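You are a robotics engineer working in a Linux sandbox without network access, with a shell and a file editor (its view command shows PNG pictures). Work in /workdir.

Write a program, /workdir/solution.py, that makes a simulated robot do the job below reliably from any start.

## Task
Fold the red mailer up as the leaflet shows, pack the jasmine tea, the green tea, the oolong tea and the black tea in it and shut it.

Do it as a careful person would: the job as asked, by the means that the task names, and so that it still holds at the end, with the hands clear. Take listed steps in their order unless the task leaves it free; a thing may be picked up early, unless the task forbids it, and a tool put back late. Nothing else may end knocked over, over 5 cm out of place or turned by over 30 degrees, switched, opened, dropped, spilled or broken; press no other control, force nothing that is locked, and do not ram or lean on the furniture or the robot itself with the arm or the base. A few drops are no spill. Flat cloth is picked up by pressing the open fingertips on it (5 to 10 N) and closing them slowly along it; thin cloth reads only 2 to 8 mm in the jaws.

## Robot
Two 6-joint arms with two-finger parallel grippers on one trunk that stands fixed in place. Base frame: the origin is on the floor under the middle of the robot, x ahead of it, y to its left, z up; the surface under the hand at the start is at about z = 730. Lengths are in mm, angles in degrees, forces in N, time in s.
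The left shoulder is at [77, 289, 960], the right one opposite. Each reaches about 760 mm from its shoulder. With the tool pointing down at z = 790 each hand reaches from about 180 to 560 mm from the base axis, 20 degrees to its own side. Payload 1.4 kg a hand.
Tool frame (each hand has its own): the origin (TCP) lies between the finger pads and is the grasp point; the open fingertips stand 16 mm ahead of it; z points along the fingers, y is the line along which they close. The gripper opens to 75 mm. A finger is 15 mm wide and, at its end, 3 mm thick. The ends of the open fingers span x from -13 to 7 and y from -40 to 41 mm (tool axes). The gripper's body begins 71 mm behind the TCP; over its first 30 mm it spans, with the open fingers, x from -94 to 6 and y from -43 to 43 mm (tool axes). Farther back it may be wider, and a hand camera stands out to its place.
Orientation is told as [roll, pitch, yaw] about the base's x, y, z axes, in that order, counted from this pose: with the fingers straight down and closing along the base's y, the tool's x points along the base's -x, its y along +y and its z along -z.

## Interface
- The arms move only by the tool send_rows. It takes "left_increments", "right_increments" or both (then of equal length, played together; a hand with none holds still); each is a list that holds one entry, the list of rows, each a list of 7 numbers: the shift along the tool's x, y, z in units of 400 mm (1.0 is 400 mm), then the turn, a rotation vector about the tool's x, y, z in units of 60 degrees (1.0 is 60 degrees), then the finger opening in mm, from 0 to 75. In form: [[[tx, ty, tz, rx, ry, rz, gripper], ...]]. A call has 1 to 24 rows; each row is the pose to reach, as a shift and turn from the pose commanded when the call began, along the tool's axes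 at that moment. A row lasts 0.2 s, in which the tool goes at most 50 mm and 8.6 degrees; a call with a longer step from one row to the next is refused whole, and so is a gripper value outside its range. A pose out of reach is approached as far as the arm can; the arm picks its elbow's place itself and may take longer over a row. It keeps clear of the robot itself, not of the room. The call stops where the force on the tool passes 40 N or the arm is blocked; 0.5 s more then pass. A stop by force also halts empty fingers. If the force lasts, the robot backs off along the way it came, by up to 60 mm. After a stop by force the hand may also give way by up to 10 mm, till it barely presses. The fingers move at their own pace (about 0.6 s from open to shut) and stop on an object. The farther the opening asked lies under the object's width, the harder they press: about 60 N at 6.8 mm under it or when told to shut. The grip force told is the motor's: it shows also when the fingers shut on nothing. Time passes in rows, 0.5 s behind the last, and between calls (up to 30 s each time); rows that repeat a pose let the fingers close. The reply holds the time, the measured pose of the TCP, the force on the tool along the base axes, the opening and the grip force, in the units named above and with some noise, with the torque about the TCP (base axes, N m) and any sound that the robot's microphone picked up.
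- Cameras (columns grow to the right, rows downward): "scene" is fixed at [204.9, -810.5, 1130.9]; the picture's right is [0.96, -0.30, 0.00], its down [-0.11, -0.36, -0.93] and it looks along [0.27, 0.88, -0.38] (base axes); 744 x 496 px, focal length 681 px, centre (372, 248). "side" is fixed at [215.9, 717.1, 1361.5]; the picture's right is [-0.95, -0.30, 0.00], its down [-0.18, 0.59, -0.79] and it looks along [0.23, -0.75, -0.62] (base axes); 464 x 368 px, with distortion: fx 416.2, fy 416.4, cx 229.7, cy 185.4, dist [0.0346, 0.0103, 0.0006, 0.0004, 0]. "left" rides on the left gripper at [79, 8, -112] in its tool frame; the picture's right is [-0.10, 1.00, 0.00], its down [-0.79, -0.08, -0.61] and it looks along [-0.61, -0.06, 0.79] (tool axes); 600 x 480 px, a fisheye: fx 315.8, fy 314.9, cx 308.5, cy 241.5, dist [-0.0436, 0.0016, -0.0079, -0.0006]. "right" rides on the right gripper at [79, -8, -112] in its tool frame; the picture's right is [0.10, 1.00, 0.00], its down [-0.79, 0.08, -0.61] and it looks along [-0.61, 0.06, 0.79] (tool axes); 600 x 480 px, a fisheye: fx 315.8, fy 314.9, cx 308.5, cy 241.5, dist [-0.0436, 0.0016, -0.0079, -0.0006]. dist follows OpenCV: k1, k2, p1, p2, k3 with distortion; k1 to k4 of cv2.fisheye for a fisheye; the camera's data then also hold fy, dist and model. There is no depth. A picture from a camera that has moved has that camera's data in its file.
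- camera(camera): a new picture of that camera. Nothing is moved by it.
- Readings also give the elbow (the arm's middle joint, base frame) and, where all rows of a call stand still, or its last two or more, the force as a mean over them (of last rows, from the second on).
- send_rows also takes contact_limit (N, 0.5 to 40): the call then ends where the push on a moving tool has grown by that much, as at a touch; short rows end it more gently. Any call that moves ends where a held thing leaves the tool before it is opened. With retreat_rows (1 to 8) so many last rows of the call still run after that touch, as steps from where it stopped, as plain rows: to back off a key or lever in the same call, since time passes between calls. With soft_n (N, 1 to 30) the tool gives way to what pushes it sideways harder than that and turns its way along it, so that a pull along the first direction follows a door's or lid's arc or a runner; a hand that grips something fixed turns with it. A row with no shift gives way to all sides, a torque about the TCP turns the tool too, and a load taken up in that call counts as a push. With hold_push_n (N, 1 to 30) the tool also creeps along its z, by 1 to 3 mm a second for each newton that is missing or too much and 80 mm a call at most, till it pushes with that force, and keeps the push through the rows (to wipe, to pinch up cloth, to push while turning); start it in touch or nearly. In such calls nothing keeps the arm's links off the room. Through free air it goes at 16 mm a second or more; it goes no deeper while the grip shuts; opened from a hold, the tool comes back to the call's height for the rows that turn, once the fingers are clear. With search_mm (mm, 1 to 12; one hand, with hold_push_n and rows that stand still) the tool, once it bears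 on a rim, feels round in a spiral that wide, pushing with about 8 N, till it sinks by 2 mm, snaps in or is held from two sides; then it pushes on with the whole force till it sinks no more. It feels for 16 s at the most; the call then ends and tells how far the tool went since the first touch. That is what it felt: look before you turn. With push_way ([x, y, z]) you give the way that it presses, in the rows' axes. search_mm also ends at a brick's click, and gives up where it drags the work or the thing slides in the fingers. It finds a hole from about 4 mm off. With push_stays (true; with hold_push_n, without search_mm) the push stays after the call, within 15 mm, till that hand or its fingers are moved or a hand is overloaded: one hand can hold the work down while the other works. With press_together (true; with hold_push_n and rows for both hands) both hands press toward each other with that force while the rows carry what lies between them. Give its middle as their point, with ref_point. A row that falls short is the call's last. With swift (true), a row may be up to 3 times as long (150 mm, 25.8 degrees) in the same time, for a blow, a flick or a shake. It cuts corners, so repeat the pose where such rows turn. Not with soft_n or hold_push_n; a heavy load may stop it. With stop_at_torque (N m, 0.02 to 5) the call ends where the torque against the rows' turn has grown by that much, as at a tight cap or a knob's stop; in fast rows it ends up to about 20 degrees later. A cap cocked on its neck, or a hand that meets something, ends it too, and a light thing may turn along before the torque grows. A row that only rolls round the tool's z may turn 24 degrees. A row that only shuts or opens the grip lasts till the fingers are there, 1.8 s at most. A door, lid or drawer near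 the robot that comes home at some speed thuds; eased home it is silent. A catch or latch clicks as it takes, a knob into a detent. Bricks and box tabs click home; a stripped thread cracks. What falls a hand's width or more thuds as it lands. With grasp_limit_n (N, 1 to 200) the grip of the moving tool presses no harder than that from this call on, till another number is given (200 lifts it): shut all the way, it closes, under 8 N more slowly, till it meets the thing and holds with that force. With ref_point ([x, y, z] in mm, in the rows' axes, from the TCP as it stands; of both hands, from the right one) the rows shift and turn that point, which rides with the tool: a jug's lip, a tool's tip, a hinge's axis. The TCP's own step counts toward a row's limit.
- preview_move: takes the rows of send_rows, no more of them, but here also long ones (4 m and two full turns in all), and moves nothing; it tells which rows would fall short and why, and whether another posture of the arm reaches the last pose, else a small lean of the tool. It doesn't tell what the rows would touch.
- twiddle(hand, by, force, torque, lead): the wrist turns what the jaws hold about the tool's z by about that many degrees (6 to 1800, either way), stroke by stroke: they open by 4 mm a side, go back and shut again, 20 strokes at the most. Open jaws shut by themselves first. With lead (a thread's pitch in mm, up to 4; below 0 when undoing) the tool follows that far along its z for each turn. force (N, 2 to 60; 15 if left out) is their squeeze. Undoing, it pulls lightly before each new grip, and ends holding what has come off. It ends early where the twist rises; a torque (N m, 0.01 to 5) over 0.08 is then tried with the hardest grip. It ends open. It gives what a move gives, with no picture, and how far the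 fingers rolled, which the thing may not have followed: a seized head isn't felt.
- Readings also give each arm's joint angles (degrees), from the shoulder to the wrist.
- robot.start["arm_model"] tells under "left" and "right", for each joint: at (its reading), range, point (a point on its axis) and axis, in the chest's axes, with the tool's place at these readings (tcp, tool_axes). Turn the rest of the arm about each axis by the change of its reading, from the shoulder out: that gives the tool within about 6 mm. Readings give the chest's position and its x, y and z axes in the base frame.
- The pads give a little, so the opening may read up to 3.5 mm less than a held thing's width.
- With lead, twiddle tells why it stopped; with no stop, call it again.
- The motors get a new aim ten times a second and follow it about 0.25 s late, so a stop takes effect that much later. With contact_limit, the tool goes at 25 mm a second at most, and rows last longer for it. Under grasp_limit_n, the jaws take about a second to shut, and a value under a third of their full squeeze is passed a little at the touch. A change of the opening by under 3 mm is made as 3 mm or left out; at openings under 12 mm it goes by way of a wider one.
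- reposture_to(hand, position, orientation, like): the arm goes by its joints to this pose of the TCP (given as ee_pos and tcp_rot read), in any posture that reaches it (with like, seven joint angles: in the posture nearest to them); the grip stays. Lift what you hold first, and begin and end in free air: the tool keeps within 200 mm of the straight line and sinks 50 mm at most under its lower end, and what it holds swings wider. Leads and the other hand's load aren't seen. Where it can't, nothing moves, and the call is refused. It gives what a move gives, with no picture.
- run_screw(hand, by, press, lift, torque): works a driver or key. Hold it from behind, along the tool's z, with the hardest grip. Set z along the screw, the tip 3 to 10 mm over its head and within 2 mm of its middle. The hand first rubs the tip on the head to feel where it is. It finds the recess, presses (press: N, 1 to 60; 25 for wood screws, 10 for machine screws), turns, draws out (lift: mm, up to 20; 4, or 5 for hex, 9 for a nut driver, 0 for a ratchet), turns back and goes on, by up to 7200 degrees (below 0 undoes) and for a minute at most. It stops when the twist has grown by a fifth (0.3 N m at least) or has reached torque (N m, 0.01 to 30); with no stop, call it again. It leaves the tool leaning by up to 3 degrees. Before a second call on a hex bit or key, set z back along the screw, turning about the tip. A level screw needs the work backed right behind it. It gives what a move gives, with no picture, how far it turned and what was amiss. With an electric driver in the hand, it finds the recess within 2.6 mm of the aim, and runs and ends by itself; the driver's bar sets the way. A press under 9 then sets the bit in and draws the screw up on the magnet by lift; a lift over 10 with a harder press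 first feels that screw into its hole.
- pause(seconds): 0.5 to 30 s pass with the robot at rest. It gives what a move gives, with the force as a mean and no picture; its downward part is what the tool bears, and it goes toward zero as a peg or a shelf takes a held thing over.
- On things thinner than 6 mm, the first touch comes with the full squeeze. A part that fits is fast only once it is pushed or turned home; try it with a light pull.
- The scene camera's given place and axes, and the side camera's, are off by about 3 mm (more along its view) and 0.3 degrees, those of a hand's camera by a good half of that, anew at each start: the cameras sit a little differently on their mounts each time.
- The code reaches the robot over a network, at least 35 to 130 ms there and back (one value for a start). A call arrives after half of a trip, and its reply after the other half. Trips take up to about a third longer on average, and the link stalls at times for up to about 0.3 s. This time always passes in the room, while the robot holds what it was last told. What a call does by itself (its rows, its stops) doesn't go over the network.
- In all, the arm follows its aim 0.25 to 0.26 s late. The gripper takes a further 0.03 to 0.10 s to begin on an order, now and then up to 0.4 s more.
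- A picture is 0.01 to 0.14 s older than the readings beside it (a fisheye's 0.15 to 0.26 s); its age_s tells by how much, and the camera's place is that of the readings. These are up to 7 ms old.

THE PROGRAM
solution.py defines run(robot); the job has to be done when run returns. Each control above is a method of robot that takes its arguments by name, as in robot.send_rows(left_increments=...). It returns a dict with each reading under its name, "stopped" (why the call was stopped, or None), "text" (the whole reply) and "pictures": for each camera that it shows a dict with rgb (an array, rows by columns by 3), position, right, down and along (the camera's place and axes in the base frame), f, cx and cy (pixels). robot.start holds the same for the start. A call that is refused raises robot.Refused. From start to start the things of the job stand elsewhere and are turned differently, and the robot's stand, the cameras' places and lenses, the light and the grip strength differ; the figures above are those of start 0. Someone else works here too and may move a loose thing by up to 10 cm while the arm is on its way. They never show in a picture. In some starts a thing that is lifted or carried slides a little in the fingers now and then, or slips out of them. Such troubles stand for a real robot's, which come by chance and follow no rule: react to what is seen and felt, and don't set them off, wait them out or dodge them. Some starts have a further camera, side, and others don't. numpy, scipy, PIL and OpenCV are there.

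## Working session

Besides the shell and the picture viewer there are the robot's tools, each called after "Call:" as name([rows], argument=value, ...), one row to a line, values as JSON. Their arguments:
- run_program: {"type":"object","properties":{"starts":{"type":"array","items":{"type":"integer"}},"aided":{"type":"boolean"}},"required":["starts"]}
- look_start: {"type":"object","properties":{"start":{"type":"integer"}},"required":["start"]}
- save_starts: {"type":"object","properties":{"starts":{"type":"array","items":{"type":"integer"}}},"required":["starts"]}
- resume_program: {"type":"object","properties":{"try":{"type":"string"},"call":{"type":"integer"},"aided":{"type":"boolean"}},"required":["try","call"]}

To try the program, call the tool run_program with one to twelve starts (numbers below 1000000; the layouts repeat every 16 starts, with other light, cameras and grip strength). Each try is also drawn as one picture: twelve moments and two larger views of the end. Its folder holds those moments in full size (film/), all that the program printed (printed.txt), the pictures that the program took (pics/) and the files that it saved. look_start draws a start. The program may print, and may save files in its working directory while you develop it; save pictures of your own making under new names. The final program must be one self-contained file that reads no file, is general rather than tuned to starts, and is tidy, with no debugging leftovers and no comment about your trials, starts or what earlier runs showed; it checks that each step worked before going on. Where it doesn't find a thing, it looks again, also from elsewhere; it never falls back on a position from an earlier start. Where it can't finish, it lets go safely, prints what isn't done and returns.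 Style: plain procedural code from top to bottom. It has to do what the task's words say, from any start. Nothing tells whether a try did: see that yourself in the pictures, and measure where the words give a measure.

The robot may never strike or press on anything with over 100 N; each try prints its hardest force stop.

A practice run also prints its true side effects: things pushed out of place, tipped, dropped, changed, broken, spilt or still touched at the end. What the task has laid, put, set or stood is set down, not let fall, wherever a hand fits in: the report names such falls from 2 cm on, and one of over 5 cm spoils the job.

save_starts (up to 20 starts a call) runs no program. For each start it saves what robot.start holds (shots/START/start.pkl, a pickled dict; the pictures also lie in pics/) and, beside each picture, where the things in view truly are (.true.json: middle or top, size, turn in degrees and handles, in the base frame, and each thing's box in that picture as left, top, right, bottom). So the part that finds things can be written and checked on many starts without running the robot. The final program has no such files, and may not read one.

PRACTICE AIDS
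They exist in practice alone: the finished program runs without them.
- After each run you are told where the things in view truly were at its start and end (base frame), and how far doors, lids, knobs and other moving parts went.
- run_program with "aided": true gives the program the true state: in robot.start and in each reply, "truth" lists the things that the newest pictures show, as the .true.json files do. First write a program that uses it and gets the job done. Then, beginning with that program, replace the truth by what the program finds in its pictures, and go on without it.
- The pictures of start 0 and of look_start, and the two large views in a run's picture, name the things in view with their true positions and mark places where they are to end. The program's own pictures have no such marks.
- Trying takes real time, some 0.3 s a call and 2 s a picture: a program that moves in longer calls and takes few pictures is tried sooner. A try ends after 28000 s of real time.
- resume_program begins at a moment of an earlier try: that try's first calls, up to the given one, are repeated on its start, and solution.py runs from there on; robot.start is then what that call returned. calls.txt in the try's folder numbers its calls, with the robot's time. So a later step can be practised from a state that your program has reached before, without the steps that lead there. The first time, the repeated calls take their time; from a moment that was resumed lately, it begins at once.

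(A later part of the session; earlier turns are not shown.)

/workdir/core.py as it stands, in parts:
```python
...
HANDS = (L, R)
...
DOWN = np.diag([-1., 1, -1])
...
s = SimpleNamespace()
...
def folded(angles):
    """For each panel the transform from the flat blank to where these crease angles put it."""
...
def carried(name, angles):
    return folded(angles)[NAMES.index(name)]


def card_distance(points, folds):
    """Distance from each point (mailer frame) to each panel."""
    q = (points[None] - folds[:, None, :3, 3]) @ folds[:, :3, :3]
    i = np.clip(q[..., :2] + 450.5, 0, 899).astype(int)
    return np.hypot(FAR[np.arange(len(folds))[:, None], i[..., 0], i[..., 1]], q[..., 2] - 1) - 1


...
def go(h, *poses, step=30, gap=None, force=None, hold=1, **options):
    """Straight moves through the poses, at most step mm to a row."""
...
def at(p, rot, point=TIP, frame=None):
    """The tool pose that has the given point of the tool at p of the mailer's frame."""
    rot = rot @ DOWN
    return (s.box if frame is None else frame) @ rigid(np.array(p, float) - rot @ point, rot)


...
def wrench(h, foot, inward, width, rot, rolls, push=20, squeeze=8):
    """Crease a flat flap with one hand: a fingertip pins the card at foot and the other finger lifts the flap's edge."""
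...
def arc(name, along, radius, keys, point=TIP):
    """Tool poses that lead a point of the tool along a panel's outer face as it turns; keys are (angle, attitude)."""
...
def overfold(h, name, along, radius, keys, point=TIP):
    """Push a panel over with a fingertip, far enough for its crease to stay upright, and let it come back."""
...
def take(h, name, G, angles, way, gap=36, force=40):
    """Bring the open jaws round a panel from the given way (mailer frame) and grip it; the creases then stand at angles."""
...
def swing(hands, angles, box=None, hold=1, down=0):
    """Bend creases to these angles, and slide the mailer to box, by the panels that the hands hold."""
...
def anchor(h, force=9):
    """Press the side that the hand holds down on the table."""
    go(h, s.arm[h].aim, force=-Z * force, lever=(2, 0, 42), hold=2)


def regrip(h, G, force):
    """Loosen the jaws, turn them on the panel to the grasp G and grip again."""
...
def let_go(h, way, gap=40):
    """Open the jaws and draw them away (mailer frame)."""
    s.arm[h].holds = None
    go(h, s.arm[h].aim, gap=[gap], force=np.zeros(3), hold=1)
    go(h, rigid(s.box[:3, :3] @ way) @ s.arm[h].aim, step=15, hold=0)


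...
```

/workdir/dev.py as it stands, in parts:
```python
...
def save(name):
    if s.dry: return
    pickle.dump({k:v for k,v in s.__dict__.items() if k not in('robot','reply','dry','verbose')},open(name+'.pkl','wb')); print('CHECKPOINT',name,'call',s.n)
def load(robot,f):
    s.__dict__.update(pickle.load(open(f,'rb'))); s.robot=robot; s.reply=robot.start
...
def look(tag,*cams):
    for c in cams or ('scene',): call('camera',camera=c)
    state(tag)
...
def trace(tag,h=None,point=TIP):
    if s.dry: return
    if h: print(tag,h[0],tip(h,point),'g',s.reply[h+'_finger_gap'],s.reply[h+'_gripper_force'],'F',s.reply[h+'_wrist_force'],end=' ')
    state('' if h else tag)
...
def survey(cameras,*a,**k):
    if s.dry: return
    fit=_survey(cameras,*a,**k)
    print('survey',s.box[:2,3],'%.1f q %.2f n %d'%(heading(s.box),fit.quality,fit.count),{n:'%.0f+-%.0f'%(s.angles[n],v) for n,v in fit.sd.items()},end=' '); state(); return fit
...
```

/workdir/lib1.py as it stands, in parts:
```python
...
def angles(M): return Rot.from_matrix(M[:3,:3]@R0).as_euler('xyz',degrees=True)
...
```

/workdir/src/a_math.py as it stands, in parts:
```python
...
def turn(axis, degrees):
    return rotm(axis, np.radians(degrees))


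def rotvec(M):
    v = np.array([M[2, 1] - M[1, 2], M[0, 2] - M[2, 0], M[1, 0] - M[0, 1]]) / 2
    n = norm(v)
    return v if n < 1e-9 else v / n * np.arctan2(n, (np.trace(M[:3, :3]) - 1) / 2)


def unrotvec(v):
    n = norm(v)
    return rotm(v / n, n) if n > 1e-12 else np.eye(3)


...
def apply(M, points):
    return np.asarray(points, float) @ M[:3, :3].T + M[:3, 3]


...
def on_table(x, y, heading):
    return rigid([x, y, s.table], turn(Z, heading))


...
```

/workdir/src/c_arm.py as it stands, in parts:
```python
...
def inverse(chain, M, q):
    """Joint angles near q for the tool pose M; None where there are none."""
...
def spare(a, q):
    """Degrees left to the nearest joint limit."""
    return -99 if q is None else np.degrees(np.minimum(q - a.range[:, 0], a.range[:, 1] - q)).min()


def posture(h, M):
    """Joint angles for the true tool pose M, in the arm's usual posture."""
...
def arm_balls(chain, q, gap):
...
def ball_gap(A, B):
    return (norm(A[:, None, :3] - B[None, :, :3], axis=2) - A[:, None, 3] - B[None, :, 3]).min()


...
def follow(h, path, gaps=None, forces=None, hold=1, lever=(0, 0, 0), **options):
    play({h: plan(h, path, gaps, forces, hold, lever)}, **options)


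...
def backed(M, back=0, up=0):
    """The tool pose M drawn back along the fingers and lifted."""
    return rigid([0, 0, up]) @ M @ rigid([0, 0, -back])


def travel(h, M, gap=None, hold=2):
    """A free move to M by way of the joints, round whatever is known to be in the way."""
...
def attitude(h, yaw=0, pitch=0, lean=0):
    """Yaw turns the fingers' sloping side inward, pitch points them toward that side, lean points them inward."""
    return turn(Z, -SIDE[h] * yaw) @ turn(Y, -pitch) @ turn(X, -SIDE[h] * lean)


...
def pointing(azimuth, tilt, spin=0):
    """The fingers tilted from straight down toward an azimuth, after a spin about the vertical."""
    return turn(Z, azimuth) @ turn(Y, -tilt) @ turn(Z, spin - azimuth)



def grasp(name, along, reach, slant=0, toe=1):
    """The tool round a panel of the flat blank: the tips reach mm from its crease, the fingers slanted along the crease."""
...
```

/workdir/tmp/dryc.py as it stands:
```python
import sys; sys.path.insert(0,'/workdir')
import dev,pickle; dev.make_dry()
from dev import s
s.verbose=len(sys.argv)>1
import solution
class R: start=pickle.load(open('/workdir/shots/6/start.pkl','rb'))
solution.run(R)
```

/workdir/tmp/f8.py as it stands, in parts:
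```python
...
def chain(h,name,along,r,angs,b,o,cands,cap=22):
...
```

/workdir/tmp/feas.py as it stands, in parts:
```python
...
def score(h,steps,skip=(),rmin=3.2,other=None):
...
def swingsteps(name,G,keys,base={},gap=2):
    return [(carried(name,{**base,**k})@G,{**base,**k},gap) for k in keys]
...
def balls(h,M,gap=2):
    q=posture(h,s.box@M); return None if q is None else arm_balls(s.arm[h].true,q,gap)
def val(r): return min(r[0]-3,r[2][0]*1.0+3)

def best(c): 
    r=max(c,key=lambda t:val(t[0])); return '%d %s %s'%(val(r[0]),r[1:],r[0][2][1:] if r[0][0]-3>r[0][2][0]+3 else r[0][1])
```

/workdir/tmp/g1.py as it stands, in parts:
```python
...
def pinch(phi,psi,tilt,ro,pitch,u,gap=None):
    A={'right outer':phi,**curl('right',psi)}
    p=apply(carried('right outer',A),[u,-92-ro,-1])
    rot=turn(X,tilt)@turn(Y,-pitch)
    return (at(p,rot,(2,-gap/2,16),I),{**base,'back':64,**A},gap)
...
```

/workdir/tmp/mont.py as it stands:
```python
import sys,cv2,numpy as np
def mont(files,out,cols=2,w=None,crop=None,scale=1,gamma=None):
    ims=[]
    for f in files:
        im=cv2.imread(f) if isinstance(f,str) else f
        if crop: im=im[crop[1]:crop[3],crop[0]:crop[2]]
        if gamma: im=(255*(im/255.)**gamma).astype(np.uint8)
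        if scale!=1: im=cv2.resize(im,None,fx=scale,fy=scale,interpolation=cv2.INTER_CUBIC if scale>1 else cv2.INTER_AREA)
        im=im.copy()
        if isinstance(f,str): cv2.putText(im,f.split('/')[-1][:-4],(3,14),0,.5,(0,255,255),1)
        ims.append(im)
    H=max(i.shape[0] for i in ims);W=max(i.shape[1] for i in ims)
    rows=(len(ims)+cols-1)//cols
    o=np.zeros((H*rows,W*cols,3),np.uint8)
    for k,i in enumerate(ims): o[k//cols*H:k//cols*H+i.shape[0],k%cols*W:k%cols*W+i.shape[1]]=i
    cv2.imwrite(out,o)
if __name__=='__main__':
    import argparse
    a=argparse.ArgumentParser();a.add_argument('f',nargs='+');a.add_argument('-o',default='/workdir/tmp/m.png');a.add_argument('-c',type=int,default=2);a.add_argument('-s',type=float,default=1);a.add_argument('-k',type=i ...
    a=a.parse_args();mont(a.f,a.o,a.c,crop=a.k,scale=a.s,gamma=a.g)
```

Call:
resume_program(try="056_start6", call=172, aided=true)

```text
start 6: the program ran to its end; ended at 292 s after 12 calls; force stops 0; side effects: present left inner is still touched; picture: runs/061_start6/film.png
truly, at the start (base frame, mm): red mailer middle [377.0, -31.0, 731.0], turned -88.0 degrees; jasmine tea middle [469.0, 258.0, 740.0], turned -90.0 degrees; red mailer inside top [381.0, -31.0, 732.0], turned -88.0 degrees; green tea middle [577.0, -320.0, 740.0], turned -141.0 degrees; oolong tea middle [625.0, 261.0, 740.0], turned 128.0 degrees; black tea middle [279.0, -320.0, 740.0], turned -158.0 degrees; red mailer right outer wall middle [381.0, -153.0, 731.0], turned to -0.0 degrees (shut 90.0, open 0.0); red mailer right wall top middle [382.0, -185.0, 731.0], turned to 0.0 degrees (shut 90.0, open 0.0); red mailer right front ear middle [296.0, -148.0, 731.0], turned to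 -0.0 degrees (shut 90.0, open 0.0); red mailer right inner wall middle [383.0, -216.0, 731.0], turned to 0.0 degrees (shut 90.0, open 0.0); red mailer left front ear middle [289.0, 80.0, 731.0], turned to -0.0 degrees (shut 90.0, open 0.0); red mailer right back ear middle [464.0, -142.0, 731.0], turned to 0.0 degrees (shut 90.0, open 0.0); red mailer front wall middle [291.0, -34.0, 731.0], turned to 0.0 degrees (shut 90.0, open 0.0); red mailer left outer wall middle [373.0, 90.0, 731.0], turned to -0.0 degrees (shut 90.0, open 0.0); red mailer left wall top middle [371.0, 122.0, 731.0], turned to 0.0 degrees (shut 90.0, open 0.0); red mailer back wall middle [462.0, -28.0, 731.0], turned to -0.0 degrees (shut 90.0, open 0.0)
truly, at the end (base frame, mm): red mailer middle [397.0, 12.0, 731.0], turned -111.0 degrees; jasmine tea middle [469.0, 258.0, 740.0], turned -90.0 degrees; red mailer inside top [401.0, 10.0, 733.0], turned -111.0 degrees; green tea middle [577.0, -320.0, 740.0], turned -141.0 degrees; oolong tea middle [625.0, 261.0, 740.0], turned 128.0 degrees; black tea middle [279.0, -320.0, 740.0], turned -158.0 degrees; red mailer left inner wall middle [459.0, 175.0, 754.0], turned to 52.1 degrees (shut 90.0, open 0.0); red mailer left wall top middle [452.0, 155.0, 731.0], turned to -1.2 degrees (shut 90.0, open 0.0); red mailer left outer wall middle [441.0, 125.0, 731.0], turned to 0.0 degrees (shut 90.0, open 0.0); red mailer front wall middle [345.0, 32.0, 760.0], turned to 90.8 degrees (shut 90.0, open 0.0); red mailer left front ear middle [371.0, 139.0, 759.0], turned to -33.8 degrees (shut 90.0, open 0.0); red mailer left back ear middle [501.0, 94.0, 757.0], turned to -0.4 degrees (shut 90.0, open 0.0); red mailer right front ear middle [293.0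, -66.0, 759.0], turned to -33.8 degrees (shut 90.0, open 0.0); red mailer left lid wing middle [528.0, 73.0, 837.0], turned to 0.6 degrees (shut 90.0, open 0.0); red mailer right outer wall middle [354.0, -102.0, 731.0], turned to 0.0 degrees (shut 90.0, open 0.0); red mailer back wall middle [461.0, -12.0, 758.0], turned to 66.5 degrees (shut 90.0, open 0.0)
truly, parts that move: red mailer right outer wall turns from 90 (shut) to 0 (open) degrees: -0 at the start, -0 to 0.5 on the way, 0 at the end; red mailer right wall top turns from 90 (shut) to 0 (open) degrees: 0 at the start, 0 to 0.6 on the way, 0.6 at the end; red mailer right front ear turns from 90 (shut) to 0 (open) degrees: -0 at the start, -53.6 to -0 on the way, -33.8 at the end; red mailer right inner wall turns from 90 (shut) to 0 (open) degrees: 0 at the start, 0 to 58.1 on the way, 58.1 at the end; red mailer left front ear turns from 90 (shut) to 0 (open) degrees: -0 at the start, -53.6 to -0 on the way, -33.8 at the end; red mailer right back ear turns from 90 (shut) to 0 (open) degrees: 0 at the start, -1.3 to 0 on the way, -1.3 at the end; red mailer front wall turns from 90 (shut) to 0 (open) degrees: 0 at the start, 0 to 161 on the way, 90.8 at the end; red mailer left outer wall turns from 90 (shut) to 0 (open) degrees: -0 at the start, -0 to 0.1 on the way, 0 at the end
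a r [-19.2 -34.4  31.3] g 0.0 42.2 F [-7.0, -5.8, 4.0]  T 397 12 -21  rfe=-2 ri~58 lfe=-2 rbe=-1 front=137 lt=-1 back=66 rw~15 lid~1 li=52
10 r [-16.1 -34.5  26.7] g 0.0 41.8 F [-5.5, -3.0, 10.6]  T 397 12 -21  rfe=-8 ri~58 lfe=-8 rbe=-1 front=143 lt=-1 back=66 rw~15 lid~1 li=52
16 r [-13.7 -34.5  23.1] g 0.0 42.9 F [-7.1, -1.4, 15.9]  T 397 12 -21  rfe=-18 ri~58 lfe=-18 rbe=-1 front=148 lt=-1 back=66 rw~15 lid~1 li=52
22 r [-12.3 -34.9  18.7] g 0.0 42.5 F [-9.7, -0.4, 22.9]  T 397 12 -21  rfe=-29 ri~58 lfe=-29 rbe=-1 front=152 lt=-1 back=66 rw~15 lid~1 li=52
28 r [ -9.4 -35.2  12.6] g 0.0 41.8 F [-7.3, 2.4, 26.9]  T 397 12 -21  rfe=-52 ri~58 lfe=-52 rbe=-1 front=161 lt=-1 back=66 rw~15 lid~1 li=52
top T 397 12 -21  rfe=-54 ri~58 lfe=-54 rbe=-1 front=161 lt=-1 back=66 rw~15 lid~1 li=52
end T 397 12 -21  rfe=-34 ri~58 lfe=-34 rbe~-1 front=91 lt=-1 back=66 rw~15 lid~1 li=52
```

```bash
cd /workdir
cat > tmp/g2.py <<'E'
from f8 import *
base={'left inner':52,'right inner':58,'front':90,'back':90,'right wing':0,'left front ear':-34,'right front ear':-34}
def rollpose(side,outer,psi,tilt,gap,u=-8,pitch=15,r=35):
    g=SIDE[side]; A={side+' outer':outer,side+' top':max(0,psi-90),side+' inner':min(psi,90)}
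    C=carried(side+' inner',A)
    return at(apply(C,[u,g*(156.3+r),-1]),turn(X,-g*tilt)@turn(Y,-pitch),(2,-g*gap/2,16),I),{**base,'left front ear':90,'left back ear':90,**A},gap
for pose in ((390,60,8),(400,30,0),(375,30,0),(400,20,-15),(410,70,0)):
  s.box=on_table(*pose); print(pose)
  c=[(score(R,[(carried('right wing',base)@grasp('right wing',al,-10,sl),base,2)],('right wing','lid')),al,sl) for al in (170,185) for sl in (-60,-45,-30,-15,0)]
  print('  hold',best(c),[round(val(k[0])) for k in c])
  o=balls(R,carried('right wing',base)@grasp('right wing',180,-10,-45))
  print('  ',chain(L,'left front ear',-73,38,(-48,0,45,90,130,165),base,o,cands),flush=True)
  print('  ',chain(L,'left back ear',73,38,(-15,30,75,120,165),{**base,'left front ear':90},o,cands),flush=True)
  b={**base,'left front ear':90,'left back ear':90}
  print('  carry',best([(score(L,swingsteps('left inner',grasp('left inner',along,30,slant),[{'left outer':o_,'left inner':i} for o_,i in ((0,58),(30,50),(60,40),(88,35))],b),('left inner',),other=o),slant,along) for slant in (12,25,35) for along in (-25,0,20)]))
  for pitch in (15,25,35):
    print('  ',pitch,score(L,[rollpose('left',*k,u=-12,pitch=pitch) for k in ((38,45,45,56),(90,65,45,52),(90,90,31,46),(90,135,6,32),(90,180,0,8))],('left inner','left outer','left top','left front ear','left back ear'),other=o))
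E
cd tmp; time python g2.py
```

```text
(390, 60, 8)
  hold 12 (185, -15) (0, 5) [-10, 3, 8, 12, 2, 3, 3, 6, 13, 2]
   [(-48, (0, 15, -90), 20), (0, (-60, 30, -90), 16), (45, (-90, 45, -90), 17), (90, (-60, 45, -60), 16), (130, (-90, 45, -90), 6), (165, (-90, 45, -30), -3)]
   [(-15, (-120, 30, 0), 19), (30, (-120, 30, 30), 16), (75, (-30, 30, 60), 15), (120, (-60, 45, -90), 4), (165, (-30, 30, -120), 10)]
  carry -5 (35, -25) ('plat', 0)
   15 (34.3, (1, 3), (-8.8, 'tuck', 4))
   25 (23.8, (1, 3), (1.4, 'lid', 3))
   35 (13.5, (0, 3), (3.8, 'plat', 0))
(400, 30, 0)
  hold 15 (185, -15) (0, 5) [-10, 3, 8, 12, 5, 3, 3, 6, 15, 2]
   [(-48, (0, 30, -90), 20), (0, (-60, 30, -90), 20), (45, (-60, 45, -60), 20), (90, (-60, 45, -60), 17), (130, (-90, 45, -90), 6), (165, (-90, 45, -30), -3)]
   [(-15, (-120, 15, 0), 13), (30, (-120, 30, 30), 16), (75, (-30, 30, 60), 15), (120, (-60, 45, -90), 4), (165, (-30, 30, -120), 10)]
  carry 13 (35, -25) ('arm', 3)
   15 (43.2, (0, 5), (-11.6, 'tuck', 4))
   25 (34.5, (1, 3), (1.4, 'lid', 3))
   35 (24.9, (1, 3), (8.5, 'front', 4))
(375, 30, 0)
  hold 15 (185, -15) ('tuck', 0) [-10, 3, 8, 12, 0, 3, 3, 6, 15, 2]
   [(-48, (0, 15, -90), 20), (0, (-60, 30, -90), 19), (45, (-60, 45, -60), 17), (90, (-60, 45, -60), 17), (130, (-90, 45, -90), 6), (165, (-90, 45, -30), -3)]
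   [(-15, (-120, 30, 0), 17), (30, (-120, 30, 30), 16), (75, (-30, 30, 60), 15), (120, (-60, 45, -90), 4), (165, (-30, 30, -120), 10)]
  carry 7 (35, -25) ('plat', 0)
   15 (39.5, (1, 3), (-10.7, 'tuck', 4))
   25 (28.4, (1, 3), (1.4, 'lid', 3))
   35 (19.1, (1, 3), (8.5, 'front', 4))
(400, 20, -15)
  hold 15 (185, -15) ('tuck', 0) [-10, 3, 8, 12, -8, 3, 3, 6, 15, -6]
   [(-48, (60, 45, 60), 20), (0, (30, 45, 60), 22), (45, (0, 30, 60), 20), (90, (-60, 15, 60), 16), (130, (-90, 15, 90), 12), (165, (-120, 30, 90), 6)]
   [(-15, (-120, 15, 90), 0), (30, (-90, 45, 0), 7), (75, (-30, 30, 60), 15), (120, (-30, 30, 60), 4), (165, (0, 30, 90), 6)]
  carry 11 (35, -25) ('arm', 3)
   15 (41.2, (0, 5), (-14.3, 'tuck', 4))
   25 (40.2, (0, 5), (1.4, 'lid', 3))
   35 (39.8, (1, 3), (8.5, 'front', 4))
(410, 70, 0)
  hold 15 (185, -15) ('tuck', 0) [-10, 3, 8, 12, 8, 3, 3, 6, 15, 2]
   [(-48, (30, 45, 60), 16), (0, (30, 45, 60), 20), (45, (0, 30, 60), 20), (90, (-60, 15, 60), 16), (130, (-90, 15, 90), 9), (165, (-120, 30, 90), 2)]
   [(-15, (-120, 15, 0), 13), (30, (-120, 30, 30), 16), (75, (-30, 30, 60), 15), (120, (-60, 45, -90), 4), (165, (-30, 30, -120), 10)]
  carry 10 (35, -25) ('arm', 3)
   15 (41.8, (0, 5), (-13.7, 'tuck', 4))
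   25 (36.9, (1, 3), (1.4, 'lid', 3))
   35 (26.3, (1, 3), (8.5, 'front', 4))
real	0m24.363s
user	0m24.126s
sys	0m0.154s
```

```bash
cd /workdir; cat > solution.py <<'E'
import sys; sys.path.insert(0,'/workdir')
from dev import *
def ear(h,name,along,table,radius=36):
    keys=[(a,pointing(*k)) for a,k in table]
    first=arc(name,along,radius,keys)[0][0]
    travel(h,backed(first,30,10),0)
    go(h,first,step=12)
    overfold(h,name,along,radius,keys)
    go(h,backed(s.arm[h].aim,55,10),force=np.zeros(3),hold=0)
@guarded
def run(robot):
    load(robot,'/workdir/runs/054_start6/c5.pkl'); s.arm[R].holds=None
    swing([L],{},on_table(402,-35,-10)); anchor(L); survey(('scene',R))
    A=attitude(R,90,20,-25); B=attitude(R,90,15,-8); point=(2,np.sign((A@DOWN)[0,1])*-18,16)
    travel(R,at([-130,-40,25],A,point),36)
    go(R,at([-120,-40,9],A,point),step=10)
    poses,forces=arc('front',-40,46,[(11,A),(90,A),(143,B)],point)
    follow(R,poses,forces=forces,lever=point,hold=0); trace('a',R,point)
    go(R,arc('front',-40,46,[(140,B),(158,B)],point)[0][-1],force=s.box[:3,:3]@[.3,0,-.95]*26,step=4,lever=point,hold=3); trace('b',R,point)
    go(R,poses[-1],force=forces[-1],lever=point,step=5,hold=0)
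    follow(R,poses[::-1][:8],forces=np.zeros(3),hold=0)
    go(R,backed(s.arm[R].aim,40,30),force=np.zeros(3))
    s.angles.update({'front':88,'left front ear':-28,'right front ear':-28})
    survey(('scene',R),bent={'front':6,'left front ear':10,'right front ear':10})
    swing([L],{},on_table(372,-45,-18)); anchor(L)
    survey(('scene',R))
    save('c6')
    wrench(R,(180,-75),Y,57,attitude(R,0,32),(42,42))
    s.angles['right wing']=27
    go(R,at([175,-130,60],attitude(R,0,32,20)))
    survey(('scene',R),bent={'right wing':10})
    take(R,'right wing',grasp('right wing',182,25,-15),{'right wing':48},(0,-36,0))
    save('c7')
    swing([R],{'back':30,'right wing':30}); swing([R],{'back':70,'right wing':4})
    s.angles['right wing']=0
    regrip(R,grasp('right wing',182,-12,-18),50)
    swing([R],{'back':100}); look('top')
    swing([R],{'back':92})
    swing(HANDS,{},on_table(400,30,0))
    go(R,s.arm[R].aim,force=-5*Z,lever=(2,0,70))
    let_go(L,(-15,20,35),30)
    survey(('scene',L),bent={'back':4,'lid':4,'left inner':6})
    save('c8')
    ear(L,'left front ear',-80,[(s.angles['left front ear']-18,(0,30,-90)),(0,(-60,30,-90)),(45,(-60,45,-60)),(90,(-60,45,-60)),(130,(-90,45,-90)),(168,(-110,45,-70)),(110,(-80,45,-70))])
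    survey(('scene',L),bent={'left front ear':10,'front':8})
    ear(L,'left back ear',80,[(-18,(-120,25,0)),(30,(-120,30,30)),(75,(-30,30,60)),(120,(-30,30,60)),(168,(0,30,90)),(110,(-30,30,60))])
    survey(('scene',L),bent={'left back ear':10,'back':4})
    save('c9')
E
python tmp/dryc.py
```

```text
    run:32 take:877 right marg 12 [-7. 73. 49. 71. 48.  1.] {}
    run:32 take:878 right marg 19 [-3. 76. 46. 67. 48.  7.] {'green tea': 5}
    run:32 take:880 right marg 22 [-3. 76. 46. 67. 48.  7.] {'green tea': 8}
    run:32 take:881 right marg 22 [-3. 76. 46. 67. 48.  7.] {'green tea': 6}
top
    run:38 swing:897 right marg 27 [  5.  16. 145. -30.  31. -37.] {'mailer': -9}
    run:39 swing:897 right marg 21 [ 15.  33. 113.  -4.  25. -49.] {'mailer': -12}
    ear:8 overfold:856 left marg 27 [ 21.  42. 105.  35.  46. -52.] {'mailer': -7}
    ear:8 overfold:858 left marg 45 [ 18.  30. 129.  -1.  52. -46.] {'mailer': -9}
    run:46 ear:6 left marg 6 [ 9. 70. 41. 81. 68.  4.] {}
    run:46 ear:7 left marg 10 [10. 71. 48. 73. 68.  5.] {}
    ear:8 overfold:856 left marg 2 [ 31.  33. 125.  -2. 106. 115.] {'mailer': -10}
```

```bash
cd /workdir; sed -i 's/swing(HANDS,{},on_table(400,30,0))/swing(HANDS,{},on_table(385,35,3))/; s/(168,(0,30,90))/(168,(0,32,72))/; s/(-18,(-120,25,0))/(-18,(-110,25,0))/' solution.py; python tmp/dryc.py
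```

```text
    run:32 take:877 right marg 12 [-7. 73. 49. 71. 48.  1.] {}
    run:32 take:878 right marg 19 [-3. 76. 46. 67. 48.  7.] {'green tea': 5}
    run:32 take:880 right marg 22 [-3. 76. 46. 67. 48.  7.] {'green tea': 8}
    run:32 take:881 right marg 22 [-3. 76. 46. 67. 48.  7.] {'green tea': 6}
top
    run:38 swing:897 right marg 27 [  5.  16. 145. -30.  31. -37.] {'mailer': -9}
    run:39 swing:897 right marg 20 [ 16.  33. 112.   0.  24. -53.] {'mailer': -16}
    run:44 ear:6 left marg 30 [ 58.  12. 144.  10. 117. -35.] {'stand': 9}
    ear:8 overfold:856 left marg 22 [ 21.  38. 113.  28.  46. -48.] {'mailer': -7}
    ear:8 overfold:858 left marg 38 [ 19.  26. 136.  -8.  54. -42.] {'mailer': -9}
    ear:8 overfold:856 left marg 17 [ 32.  30. 129.  -4. 109. 100.] {'mailer': -10, 'jasmine tea': 12}
```

Call:
resume_program(try="054_start6", call=120, aided=true)

```text
start 6: the program ran to its end; ended at 313 s after 74 calls; force stops 0; side effects: present lid is still touched; present right dust is still touched; picture: runs/062_start6/film.png
truly, at the start (base frame, mm): red mailer middle [377.0, -31.0, 731.0], turned -88.0 degrees; jasmine tea middle [469.0, 258.0, 740.0], turned -90.0 degrees; red mailer inside top [381.0, -31.0, 732.0], turned -88.0 degrees; green tea middle [577.0, -320.0, 740.0], turned -141.0 degrees; oolong tea middle [625.0, 261.0, 740.0], turned 128.0 degrees; black tea middle [279.0, -320.0, 740.0], turned -158.0 degrees; red mailer right outer wall middle [381.0, -153.0, 731.0], turned to -0.0 degrees (shut 90.0, open 0.0); red mailer right wall top middle [382.0, -185.0, 731.0], turned to 0.0 degrees (shut 90.0, open 0.0); red mailer right front ear middle [296.0, -148.0, 731.0], turned to -0.0 degrees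 (shut 90.0, open 0.0); red mailer right inner wall middle [383.0, -216.0, 731.0], turned to 0.0 degrees (shut 90.0, open 0.0); red mailer left front ear middle [289.0, 80.0, 731.0], turned to -0.0 degrees (shut 90.0, open 0.0); red mailer right back ear middle [464.0, -142.0, 731.0], turned to 0.0 degrees (shut 90.0, open 0.0); red mailer front wall middle [291.0, -34.0, 731.0], turned to 0.0 degrees (shut 90.0, open 0.0); red mailer left outer wall middle [373.0, 90.0, 731.0], turned to -0.0 degrees (shut 90.0, open 0.0); red mailer left wall top middle [371.0, 122.0, 731.0], turned to 0.0 degrees (shut 90.0, open 0.0); red mailer back wall middle [462.0, -28.0, 731.0], turned to -0.0 degrees (shut 90.0, open 0.0)
truly, at the end (base frame, mm): red mailer middle [366.0, 41.0, 741.0], turned -94.0 degrees; jasmine tea middle [469.0, 258.0, 740.0], turned -90.0 degrees; red mailer inside top [370.0, 41.0, 742.0], turned -94.0 degrees; green tea middle [577.0, -320.0, 740.0], turned -141.0 degrees; oolong tea middle [625.0, 261.0, 740.0], turned 128.0 degrees; black tea middle [279.0, -320.0, 740.0], turned -158.0 degrees; red mailer right lid wing middle [431.0, -59.0, 861.0], turned to -5.7 degrees (shut 90.0, open 0.0); red mailer left lid wing middle [422.0, 132.0, 847.0], turned to 76.9 degrees (shut 90.0, open 0.0); red mailer right back ear middle [419.0, -75.0, 776.0], turned to 0.1 degrees (shut 90.0, open 0.0); red mailer left back ear middle [437.0, 151.0, 759.0], turned to -0.7 degrees (shut 90.0, open 0.0); red mailer lid middle [437.0, 44.0, 852.0], turned to 11.3 degrees (shut 90.0, open 0.0); red mailer left outer wall middle [375.0, 162.0, 732.0], turned to 2.2 degrees (shut 90.0, open 0.0); red mailer left inner wall middle [379.0, 213.0, 754.0], turned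 to 53.5 degrees (shut 90.0, open 0.0); red mailer left front ear middle [311.0, 161.0, 759.0], turned to -3.7 degrees (shut 90.0, open 0.0); red mailer left wall top middle [377.0, 194.0, 731.0], turned to 2.2 degrees (shut 90.0, open 0.0); red mailer back wall middle [428.0, 38.0, 769.0], turned to 77.1 degrees (shut 90.0, open 0.0)
truly, parts that move: red mailer right outer wall turns from 90 (shut) to 0 (open) degrees: -0 at the start, -0 to 0.4 on the way, 0 at the end; red mailer right wall top turns from 90 (shut) to 0 (open) degrees: 0 at the start, 0 to 0.9 on the way, 0.9 at the end; red mailer right front ear turns from 90 (shut) to 0 (open) degrees: -0 at the start, -16.2 to 0.1 on the way, -6.6 at the end; red mailer right inner wall turns from 90 (shut) to 0 (open) degrees: 0 at the start, 0 to 58.3 on the way, 58.3 at the end; red mailer left front ear turns from 90 (shut) to 0 (open) degrees: -0 at the start, -16.2 to 0.2 on the way, -3.7 at the end; red mailer right back ear turns from 90 (shut) to 0 (open) degrees: 0 at the start, 0 to 0.1 on the way, 0.1 at the end; red mailer front wall turns from 90 (shut) to 0 (open) degrees: 0 at the start, 0 to 147.9 on the way, 78.4 at the end; red mailer left outer wall turns from 90 (shut) to 0 (open) degrees: -0 at the start, -0.1 to 2.5 on the way, 2.2 at the end
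5  -1.5] g 45.9 5.7 F [-3.0, -6.6, 21.2]  T 373 -48 -17  rfe~-7 ri~58 lfe=-7 front~78 rw=46 li=52
open r [179.6 -76.8  -3.8] g 71.7 0.1 F [-2.0, 1.7, 23.6]  T 373 -48 -17  rfe~-7 ri~58 lfe=-7 front~78 lt=-1 rw=17 li=52
top r [182.8 -81.2  -1.4] g 44.2 7.5 F [-1.7, -2.8, 20.8]  T 373 -48 -17  rfe~-7 ri~58 lfe=-7 front~78 lt=-1 rw=65 li=52
survey [376.7 -46.4] -17.0 q 0.98 n 267 {'right wing': '30+-1'}  T 372 -48 -17  rfe~-7 ri~58 lfe=-7 front~78 lt=-1 rw=30 li=52
take r [180.8 -97.8  20.4] g 35.3 0.8 F [-11.8, 0.3, 2.5]  T 372 -48 -17  rfe~-7 ri~58 lfe=-7 front~78 lt=-1 rw=31 li=51
took r [181.4 -98.   20.1] g 1.7 35.3 F [-9.3, -0.5, 2.6]  T 372 -48 -17 1 rfe~-7 ri~58 lfe=-7 front~78 rw=47 li=52
CHECKPOINT c7 call 162
swung r [ 158.2 -105.4   70.3] g 1.7 36.0 F [7.0, -0.7, -3.1]  T 367 -47 -19 3 rfe~-7 ri~58 lfe=-7 front~78 lo=1 back=15 rw=27 lid=14 li=53
swung r [  99.6 -107.1  116.5] g 1.7 35.2 F [5.9, -0.9, -4.1]  T 366 -48 -19 1 rfe~-7 ri=58 lfe=-7 front~78 back~15 rw=3 lid=11 li=52
swung r [ 40.1 -74.  126.1] g 1.7 47.9 F [3.1, -4.6, -0.8]  T 367 -47 -19 5 rfe~-7 ri=58 lfe=-7 front~78 lo=2 back~54 rw=1 lid=10 li=53 lbe=-2
top T 367 -47 -19 5 rfe~-7 ri=58 lfe=-7 front~78 lo=2 back~54 rw=1 lid=10 li=53 lbe=-2
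swung r [ 56.4 -73.4 126.1] g 1.7 47.6 F [-4.9, 0.1, 2.0]  T 367 -47 -19 6 rfe~-7 ri~58 lfe=-7 front~78 lo=2 back=81 lid=10 li=53 lbe=-1
swung r [ 58.5 -72.1 126.7] g 1.7 47.9 F [-4.8, -0.7, 1.3]  T 381 33 2 6 rfe~-7 ri=58 lfe=-7 front~78 lo=2 back~81 lid=8 li=54 lbe=-1
survey [377.5  40. ] 1.8 q 0.53 n 204 {'back': '84+-1', 'lid': '7+-2', 'left inner': '47+-0'}  T 371 37 -1 5 rfe~-7 ri~58 lfe=-7 front~78 lo=2 lt=2 back=82 rw=-3 lid=9 li=54 lbe=-1
CHECKPOINT c8 call 176
  ! 181 the left forearm leant on something, up to 5 N
over l [-53.7  53.9  30. ] g 0.0 43.4 F [-6.0, 2.6, 4.2]  T 373 44 -8 5 rfe~-7 ri~58 front=112 lo=2 lt=3 back=76 rw=-10 lid=13 li~54 lbe~-1 tuck=-2
  ! 182 the left forearm leant on something, up to 5 N
survey [383.9  47.1] -5.9 q 0.44 n 160 {'left front ear': '89+-10', 'front': '67+-1'}  T 379 48 -10 5 rfe~-7 ri~58 lfe=-4 front=78 lo=2 lt=2 back=80 rw=-12 lid=10 li=54 lbe~-1 tuck=-2
over l [41.4 55.7 20.9] g 0.0 42.7 F [-6.2, 4.1, 2.1]  T 366 39 -4 4 rfe~-7 ri~58 lfe=-4 front~78 lo=2 lt=2 back=77 rw=-5 lid=11 li=54 lw=146 tuck~-2
survey [382.1  41.1] -1.8 q 0.56 n 178 {'left back ear': '89+-10', 'back': '84+-1'}  T 366 41 -4 4 rfe~-7 ri~58 lfe=-4 front~78 lo=2 lt=2 back=77 rw=-6 lid=11 li=54 lw=77 tuck~-2
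CHECKPOINT c9 call 194
```

```bash
cd /workdir; head -12 runs/062_start6/printed.txt | cut -c1-200; python tmp/mont.py $(ls runs/062_start6/pics/*.png | tail -7 | head -6) -c 3 -s .8
```

```text
swung l [  0.5 171.5  23.8] g 1.7 35.2 F [-4.8, -1.8, 2.5]  T 401 -38 -10  ri=58 front=25 li=51
survey [404.1 -36.7] -10.1 q 0.97 n 207 {}  T 399 -37 -10  ri=58 front=25 li=51
a r [-20.7 -42.6  28.7] g 36.1 0.6 F [-5.1, -1.9, 3.8]  T 407 -38 -8  ri~58 front=133 li=52
b r [-13.6 -43.9  19. ] g 36.4 2.6 F [-11.6, 0.3, 28.2]  T 407 -38 -8  rfe=-16 ri~58 lfe=-16 front=148 li=52
survey [410.1 -37.1] -8.3 q 0.98 n 323 {'front': '79+-0', 'left front ear': '-28+-10', 'right front ear': '-6+-1'}  T 407 -38 -8  rfe=-7 ri=58 lfe=-7 front=78 lt=-1 li=52
swung l [ -0.5 172.7  24.5] g 1.7 35.2 F [-5.4, -0.1, 3.4]  T 374 -48 -17 1 rfe=-7 ri=58 lfe=-7 front=78 li=52
survey [377.  -46.5] -16.9 q 0.98 n 260 {}  T 373 -48 -17  rfe=-7 ri=58 lfe=-7 front=78 lt=-1 li=52
CHECKPOINT c6 call 137
open r [172.6 -80.2  -3.5] g 70.0 0.1 F [0.3, 2.0, 23.4]  T 373 -48 -17  rfe~-7 ri~58 lfe=-7 front~78 lt=-1 li=52
open r [179.1 -74.   -3.4] g 70.0 0.1 F [1.0, 0.6, 22.1]  T 373 -48 -17  rfe~-7 ri~58 lfe=-7 front~78 lt=-1 li=52
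top r [182.6 -81.5  -1.5] g 45.9 5.7 F [-3.0, -6.6, 21.2]  T 373 -48 -17  rfe~-7 ri~58 lfe=-7 front~78 rw=46 li=52
open r [179.6 -76.8  -3.8] g 71.7 0.1 F [-2.0, 1.7, 23.6]  T 373 -48 -17  rfe~-7 ri~58 lfe=-7 front~78 lt=-1 rw=17 li=52
```

View /workdir/tmp/m.png

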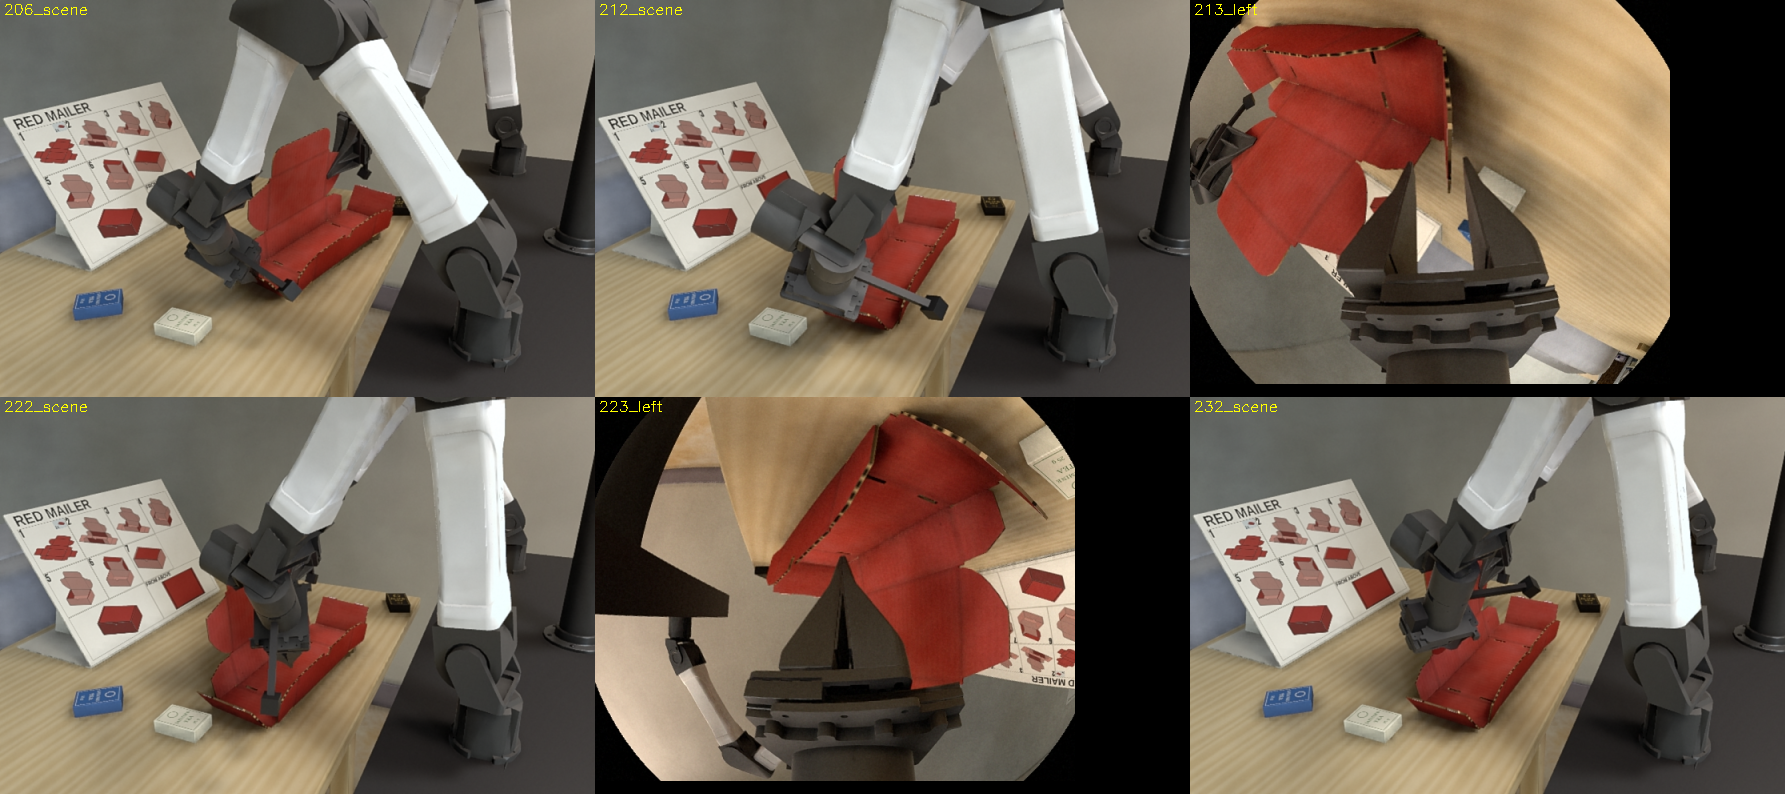

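```bash
cd /workdir
cat > tmp/g3.py <<'E'
from f8 import *
base={'left inner':52,'right inner':58,'front':75,'back':48,'right wing':15,'left front ear':-30,'right front ear':90,'right back ear':90}
def rollpose(side,outer,psi,tilt,gap,u=-8,pitch=15,r=35,b={}):
    g=SIDE[side]; A={side+' outer':outer,side+' top':max(0,psi-90),side+' inner':min(psi,90)}
    C=carried(side+' inner',A)
    return at(apply(C,[u,g*(156.3+r),-1]),turn(X,-g*tilt)@turn(Y,-pitch),(2,-g*gap/2,16),I),{**base,**b,**A},gap
GL=carried('left inner',base)@grasp('left inner',0,27,25,1)
if __name__=='__main__':
 for pose in ((398,-25,17),(410,-25,12),(410,-40,8),(395,-50,5),(420,-10,15)):
  s.box=on_table(*pose); print(pose,'holder',score(L,[(GL,base,2)],('left inner',))); o=balls(L,GL)
  print('  carry',best([(score(R,swingsteps('right inner',grasp('right inner',along,30,slant),[{'right outer':o_,'right inner':i} for o_,i in ((0,58),(30,50),(60,40),(88,35))],base),('right inner',),other=o),slant,along) for slant in (12,25,35) for along in (-25,0,20)]))
  for pitch in (20,30):
    print('  pinch',pitch,score(R,[rollpose('right',*k,u=-12,pitch=pitch) for k in ((38,45,45,56),(90,65,45,52),(90,90,31,46),(90,135,6,32),(90,180,0,8))],('right inner','right outer','right top','right front ear','right back ear'),other=o))
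  o=balls(R,rollpose('right',90,110,15,38,-12,30)[0],38); b={**base,'right outer':90,'right inner':110}
  print('  ',chain(L,'left front ear',-85,34,(-48,0,45,90,130,160),b,o,cands),flush=True)
  print('  ',chain(L,'left back ear',90,34,(-15,30,75,120,160),{**b,'back':65,'left front ear':80},o,cands),flush=True)
  b.update({'left front ear':80,'left back ear':80,'front':90})
  print('  eargrip',best([(score(L,swingsteps('left back ear',grasp('left back ear',al,re,sl),[{'back':t} for t in (45,70,94)],b),('left back ear',),other=o),al,re,sl) for al in (84,92) for re in (30,36) for sl in (-50,-40,-30)]))
E
cd tmp; time python g3.py
```

```text
(398, -25, 17) holder (17.0, (0, 3), (4.7, 'plat', 0))
  carry 37 (25, -25) ('tab', 0)
  pinch 20 (40.1, (0, 5), (36.5, 'front', 4))
  pinch 30 (39.2, (0, 5), (27.0, 'front', 4))
   [(-48, (60, 15, -120), 11), (0, (-60, 30, -90), 11), (45, (-90, 45, -120), 20), (90, (-90, 45, -90), 22), (130, (-120, 45, -90), 22), (160, (-150, 45, -90), 22)]
   [(-15, (-150, 45, 90), 1), (30, (-90, 45, 30), 19), (75, (-60, 45, 30), 20), (120, (-30, 45, 0), 23), (160, (-30, 45, -30), 22)]
  eargrip 7 (92, 30, -40) ('left front ear', 2)
(410, -25, 12) holder (25.1, (0, 3), (29.1, 'tab', 0))
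  carry 37 (25, -25) ('tab', 0)
  pinch 20 (40.9, (0, 5), (36.5, 'front', 4))
  pinch 30 (41.1, (0, 5), (27.0, 'front', 4))
   [(-48, (0, 30, -90), 19), (0, (-30, 45, -90), 20), (45, (-90, 45, -120), 21), (90, (-90, 45, -90), 22), (130, (-120, 45, -90), 22), (160, (-150, 30, -90), 21)]
   [(-15, (-150, 45, 90), -12), (30, (-90, 45, 30), 19), (75, (-60, 45, 30), 20), (120, (-30, 45, 0), 23), (160, (-30, 45, -30), 22)]
  eargrip 7 (92, 30, -40) ('left front ear', 2)
(410, -40, 8) holder (30.3, (0, 3), (29.2, 'tab', 0))
  carry 37 (25, -25) ('tab', 0)
  pinch 20 (41.2, (0, 5), (36.5, 'front', 4))
  pinch 30 (39.9, (1, 3), (27.0, 'front', 4))
   [(-48, (0, 30, -90), 19), (0, (-30, 45, -90), 20), (45, (-60, 45, -90), 18), (90, (-90, 45, -90), 22), (130, (-120, 45, -90), 22), (160, (-150, 30, -90), 21)]
   [(-15, (-150, 45, 120), -20), (30, (-90, 45, 30), 19), (75, (-60, 45, 30), 20), (120, (-30, 45, 0), 23), (160, (-30, 45, -30), 22)]
  eargrip 7 (92, 30, -40) ('left front ear', 2)
(395, -50, 5) holder (30.7, (0, 3), (29.2, 'tab', 0))
  carry 37 (25, 0) ('tab', 0)
  pinch 20 (41.3, (0, 5), (36.5, 'front', 4))
  pinch 30 (32.8, (1, 3), (27.0, 'front', 4))
   [(-48, (0, 30, -90), 18), (0, (-30, 45, -90), 20), (45, (-60, 45, -90), 18), (90, (-90, 45, -90), 22), (130, (-120, 45, -90), 22), (160, (-150, 30, -90), 21)]
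   [(-15, (-150, 45, 150), -45), (30, (-90, 45, 30), 19), (75, (-60, 45, 30), 20), (120, (-30, 45, 0), 23), (160, (-30, 45, -30), 22)]
  eargrip 7 (92, 30, -40) ('left front ear', 2)
(420, -10, 15) holder (23.6, (0, 3), (29.2, 'tab', 0))
  carry 37 (25, -25) ('tab', 0)
  pinch 20 (40.8, (0, 5), (36.5, 'front', 4))
  pinch 30 (41.0, (0, 5), (27.0, 'front', 4))
   [(-48, (0, 30, -90), 19), (0, (-30, 45, -90), 20), (45, (-90, 45, -120), 21), (90, (-90, 45, -90), 22), (130, (-120, 45, -90), 22), (160, (-150, 30, -90), 21)]
   [(-15, (-150, 45, 90), -8), (30, (-90, 45, 30), 19), (75, (-60, 45, 30), 20), (120, (-30, 45, 0), 23), (160, (-30, 45, -30), 22)]
  eargrip 7 (92, 30, -40) ('left front ear', 2)
real	0m25.149s
user	0m25.076s
sys	0m0.139s
```

```bash
cd /workdir; cat > tmp/tune.py <<'E'
from f8 import *
def posecost(h,M,A,gap,name,other,q=None,cap=20):
    a=s.arm[h]; W=s.box@M
    q=posture(h,W) if q is None else inverse(a.true,W,q)
    if q is None: return None,{'ik':-60}
    d={'joint':spare(a,q)-4,'reach':(np.degrees(q[2])-40)*.8}
    b=arm_balls(a.true,q,gap); fing=np.arange(len(b))<42; P=apply(inv(s.box),b[:,:3])
    F=folded(A); D=card_distance(P,F)-b[:,3]
    k=NAMES.index(name)
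    loc=apply(inv(F[k]),P); D[k]=np.where(fing,np.where(b[:,3]>3.3,D[k]*2+14,99),D[k])
    D[:,fing]+=np.clip(10-b[fing,3]*1.2,0,8)
    i=D.min(1).argmin(); d[NAMES[i]]=D.min()
    d['tab']=(P[:,2]-b[:,3]+np.where(b[:,3]<4,8,0)).min()
    d['plat']=(np.hypot(np.maximum(b[:,0]-170,0),np.maximum(b[:,2]-850,0))-b[:,3]).min()-8
    d['leaf']=(650+.4*P[:,2]-b[:,0]-b[:,3]).min()-8
    if other is not None: d['arm']=ball_gap(b,other)-15
    return q,d
def pathcost(h,name,along,r,table,base,other,gap=0,point=TIP,show=False):
    _,p,dd,_=PANELS[name]; spot=np.array([*p,-1.])+np.array([*dd,0])*r+np.abs([dd[1],dd[0],0])*along
    keys=[(a,pointing(*k)) for a,k in table]; q=None; c=0; worst=(99,)
    for (a,A),(b,B) in zip(keys,keys[1:]):
        rot=np.degrees(norm(rotvec(A.T@B))); c+=(rot/60)**2
        for t in ((0,.34,.67,1) if q is None else (.34,.67,1)):
            ang={**base,name:a+(b-a)*t}
            q,d=posecost(h,at(apply(carried(name,ang),spot),A@unrotvec(rotvec(A.T@B)*t),point,I),ang,gap,name,other,q)
            c+=sum(np.exp(np.minimum(-(v-12)/5,12)) for v in d.values())
            k=min(d,key=d.get); worst=min(worst,(round(float(d[k]),1),k,round(ang[name])))
            if q is None: return 1e7,worst
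    return c,worst
def tune(h,name,along,r,table,base,other,gap=0,point=TIP):
    x=np.array([k for _,k in table],float); angs=[a for a,_ in table]
    f=lambda x:pathcost(h,name,along,r,list(zip(angs,x)),base,other,gap,point)
    c,w=f(x)
    for step in (15,15,10,5,5):
        for i in range(len(x)):
            for j in range(3):
                for sg in (1,-1):
                    y=x.copy(); y[i,j]+=sg*step
                    if not 0<=y[i,1]<=60: continue
                    c2,w2=f(y)
                    if c2<c: x,c,w=y,c2,w2; break
    return round(c,1),w,[(a,tuple(int(v) for v in k)) for a,k in zip(angs,x)]
E
cat > tmp/g4.py <<'E'
from tune import *
from g3 import rollpose,base,GL
import sys
pose=(405,-25,15); s.box=on_table(*pose)
o=balls(R,rollpose('right',90,110,15,38,-12,30)[0],38); b={**base,'right outer':90,'right inner':110,'back':50}
if sys.argv[1]=='0':
  for al,r in ((80,38),(90,36)):
    print(al,r,tune(L,'left back ear',al,r,[(-14,(-135,45,75)),(30,(-90,45,30)),(90,(-45,45,15)),(160,(-30,45,-30))],{**b,'left front ear':80},o),flush=True)
else:
    print(tune(L,'left front ear',-85,35,[(-48,(0,30,-90)),(20,(-45,45,-90)),(90,(-90,45,-90)),(160,(-140,40,-90))],b,o),flush=True)
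    s.box=on_table(400,10,-20); o=balls(L,GL); b={**base,'front':90,'back':65,'right back ear':0}
    print(tune(R,'right front ear',-85,35,[(-48,(0,30,90)),(20,(45,45,90)),(90,(90,45,90)),(160,(140,40,90))],b,o),flush=True)
    print(tune(R,'right back ear',85,36,[(-14,(135,45,-75)),(30,(90,45,-30)),(90,(45,45,-15)),(160,(30,45,30))],{**b,'right front ear':80},o),flush=True)
E
cd tmp; (OMP_NUM_THREADS=1 python g4.py 0 > o0.txt &  OMP_NUM_THREADS=1 python g4.py 1 > o1.txt; wait); cat o0.txt o1.txt
```

```text
80 38 (np.float64(5.0), (13.6, 'left wing', 1), [(-14, (-115, 30, 70)), (30, (-85, 35, 45)), (90, (-45, 45, 20)), (160, (-55, 45, -5))])
90 36 (np.float64(2.7), (17.5, 'left wing', -14), [(-14, (-100, 30, 70)), (30, (-75, 40, 40)), (90, (-60, 40, 20)), (160, (-40, 40, 10))])
(np.float64(4.7), (14.3, 'left front ear', -25), [(-48, (-10, 15, -85)), (20, (-45, 45, -105)), (90, (-100, 40, -95)), (160, (-110, 40, -95))])
(np.float64(3.8), (16.0, 'right front ear', -25), [(-48, (-20, 25, 90)), (20, (70, 35, 95)), (90, (100, 50, 80)), (160, (130, 40, 80))])
(np.float64(8.4), (9.7, 'joint', -14), [(-14, (150, 45, -90)), (30, (90, 45, -30)), (90, (45, 40, -35)), (160, (10, 50, -20))])
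```

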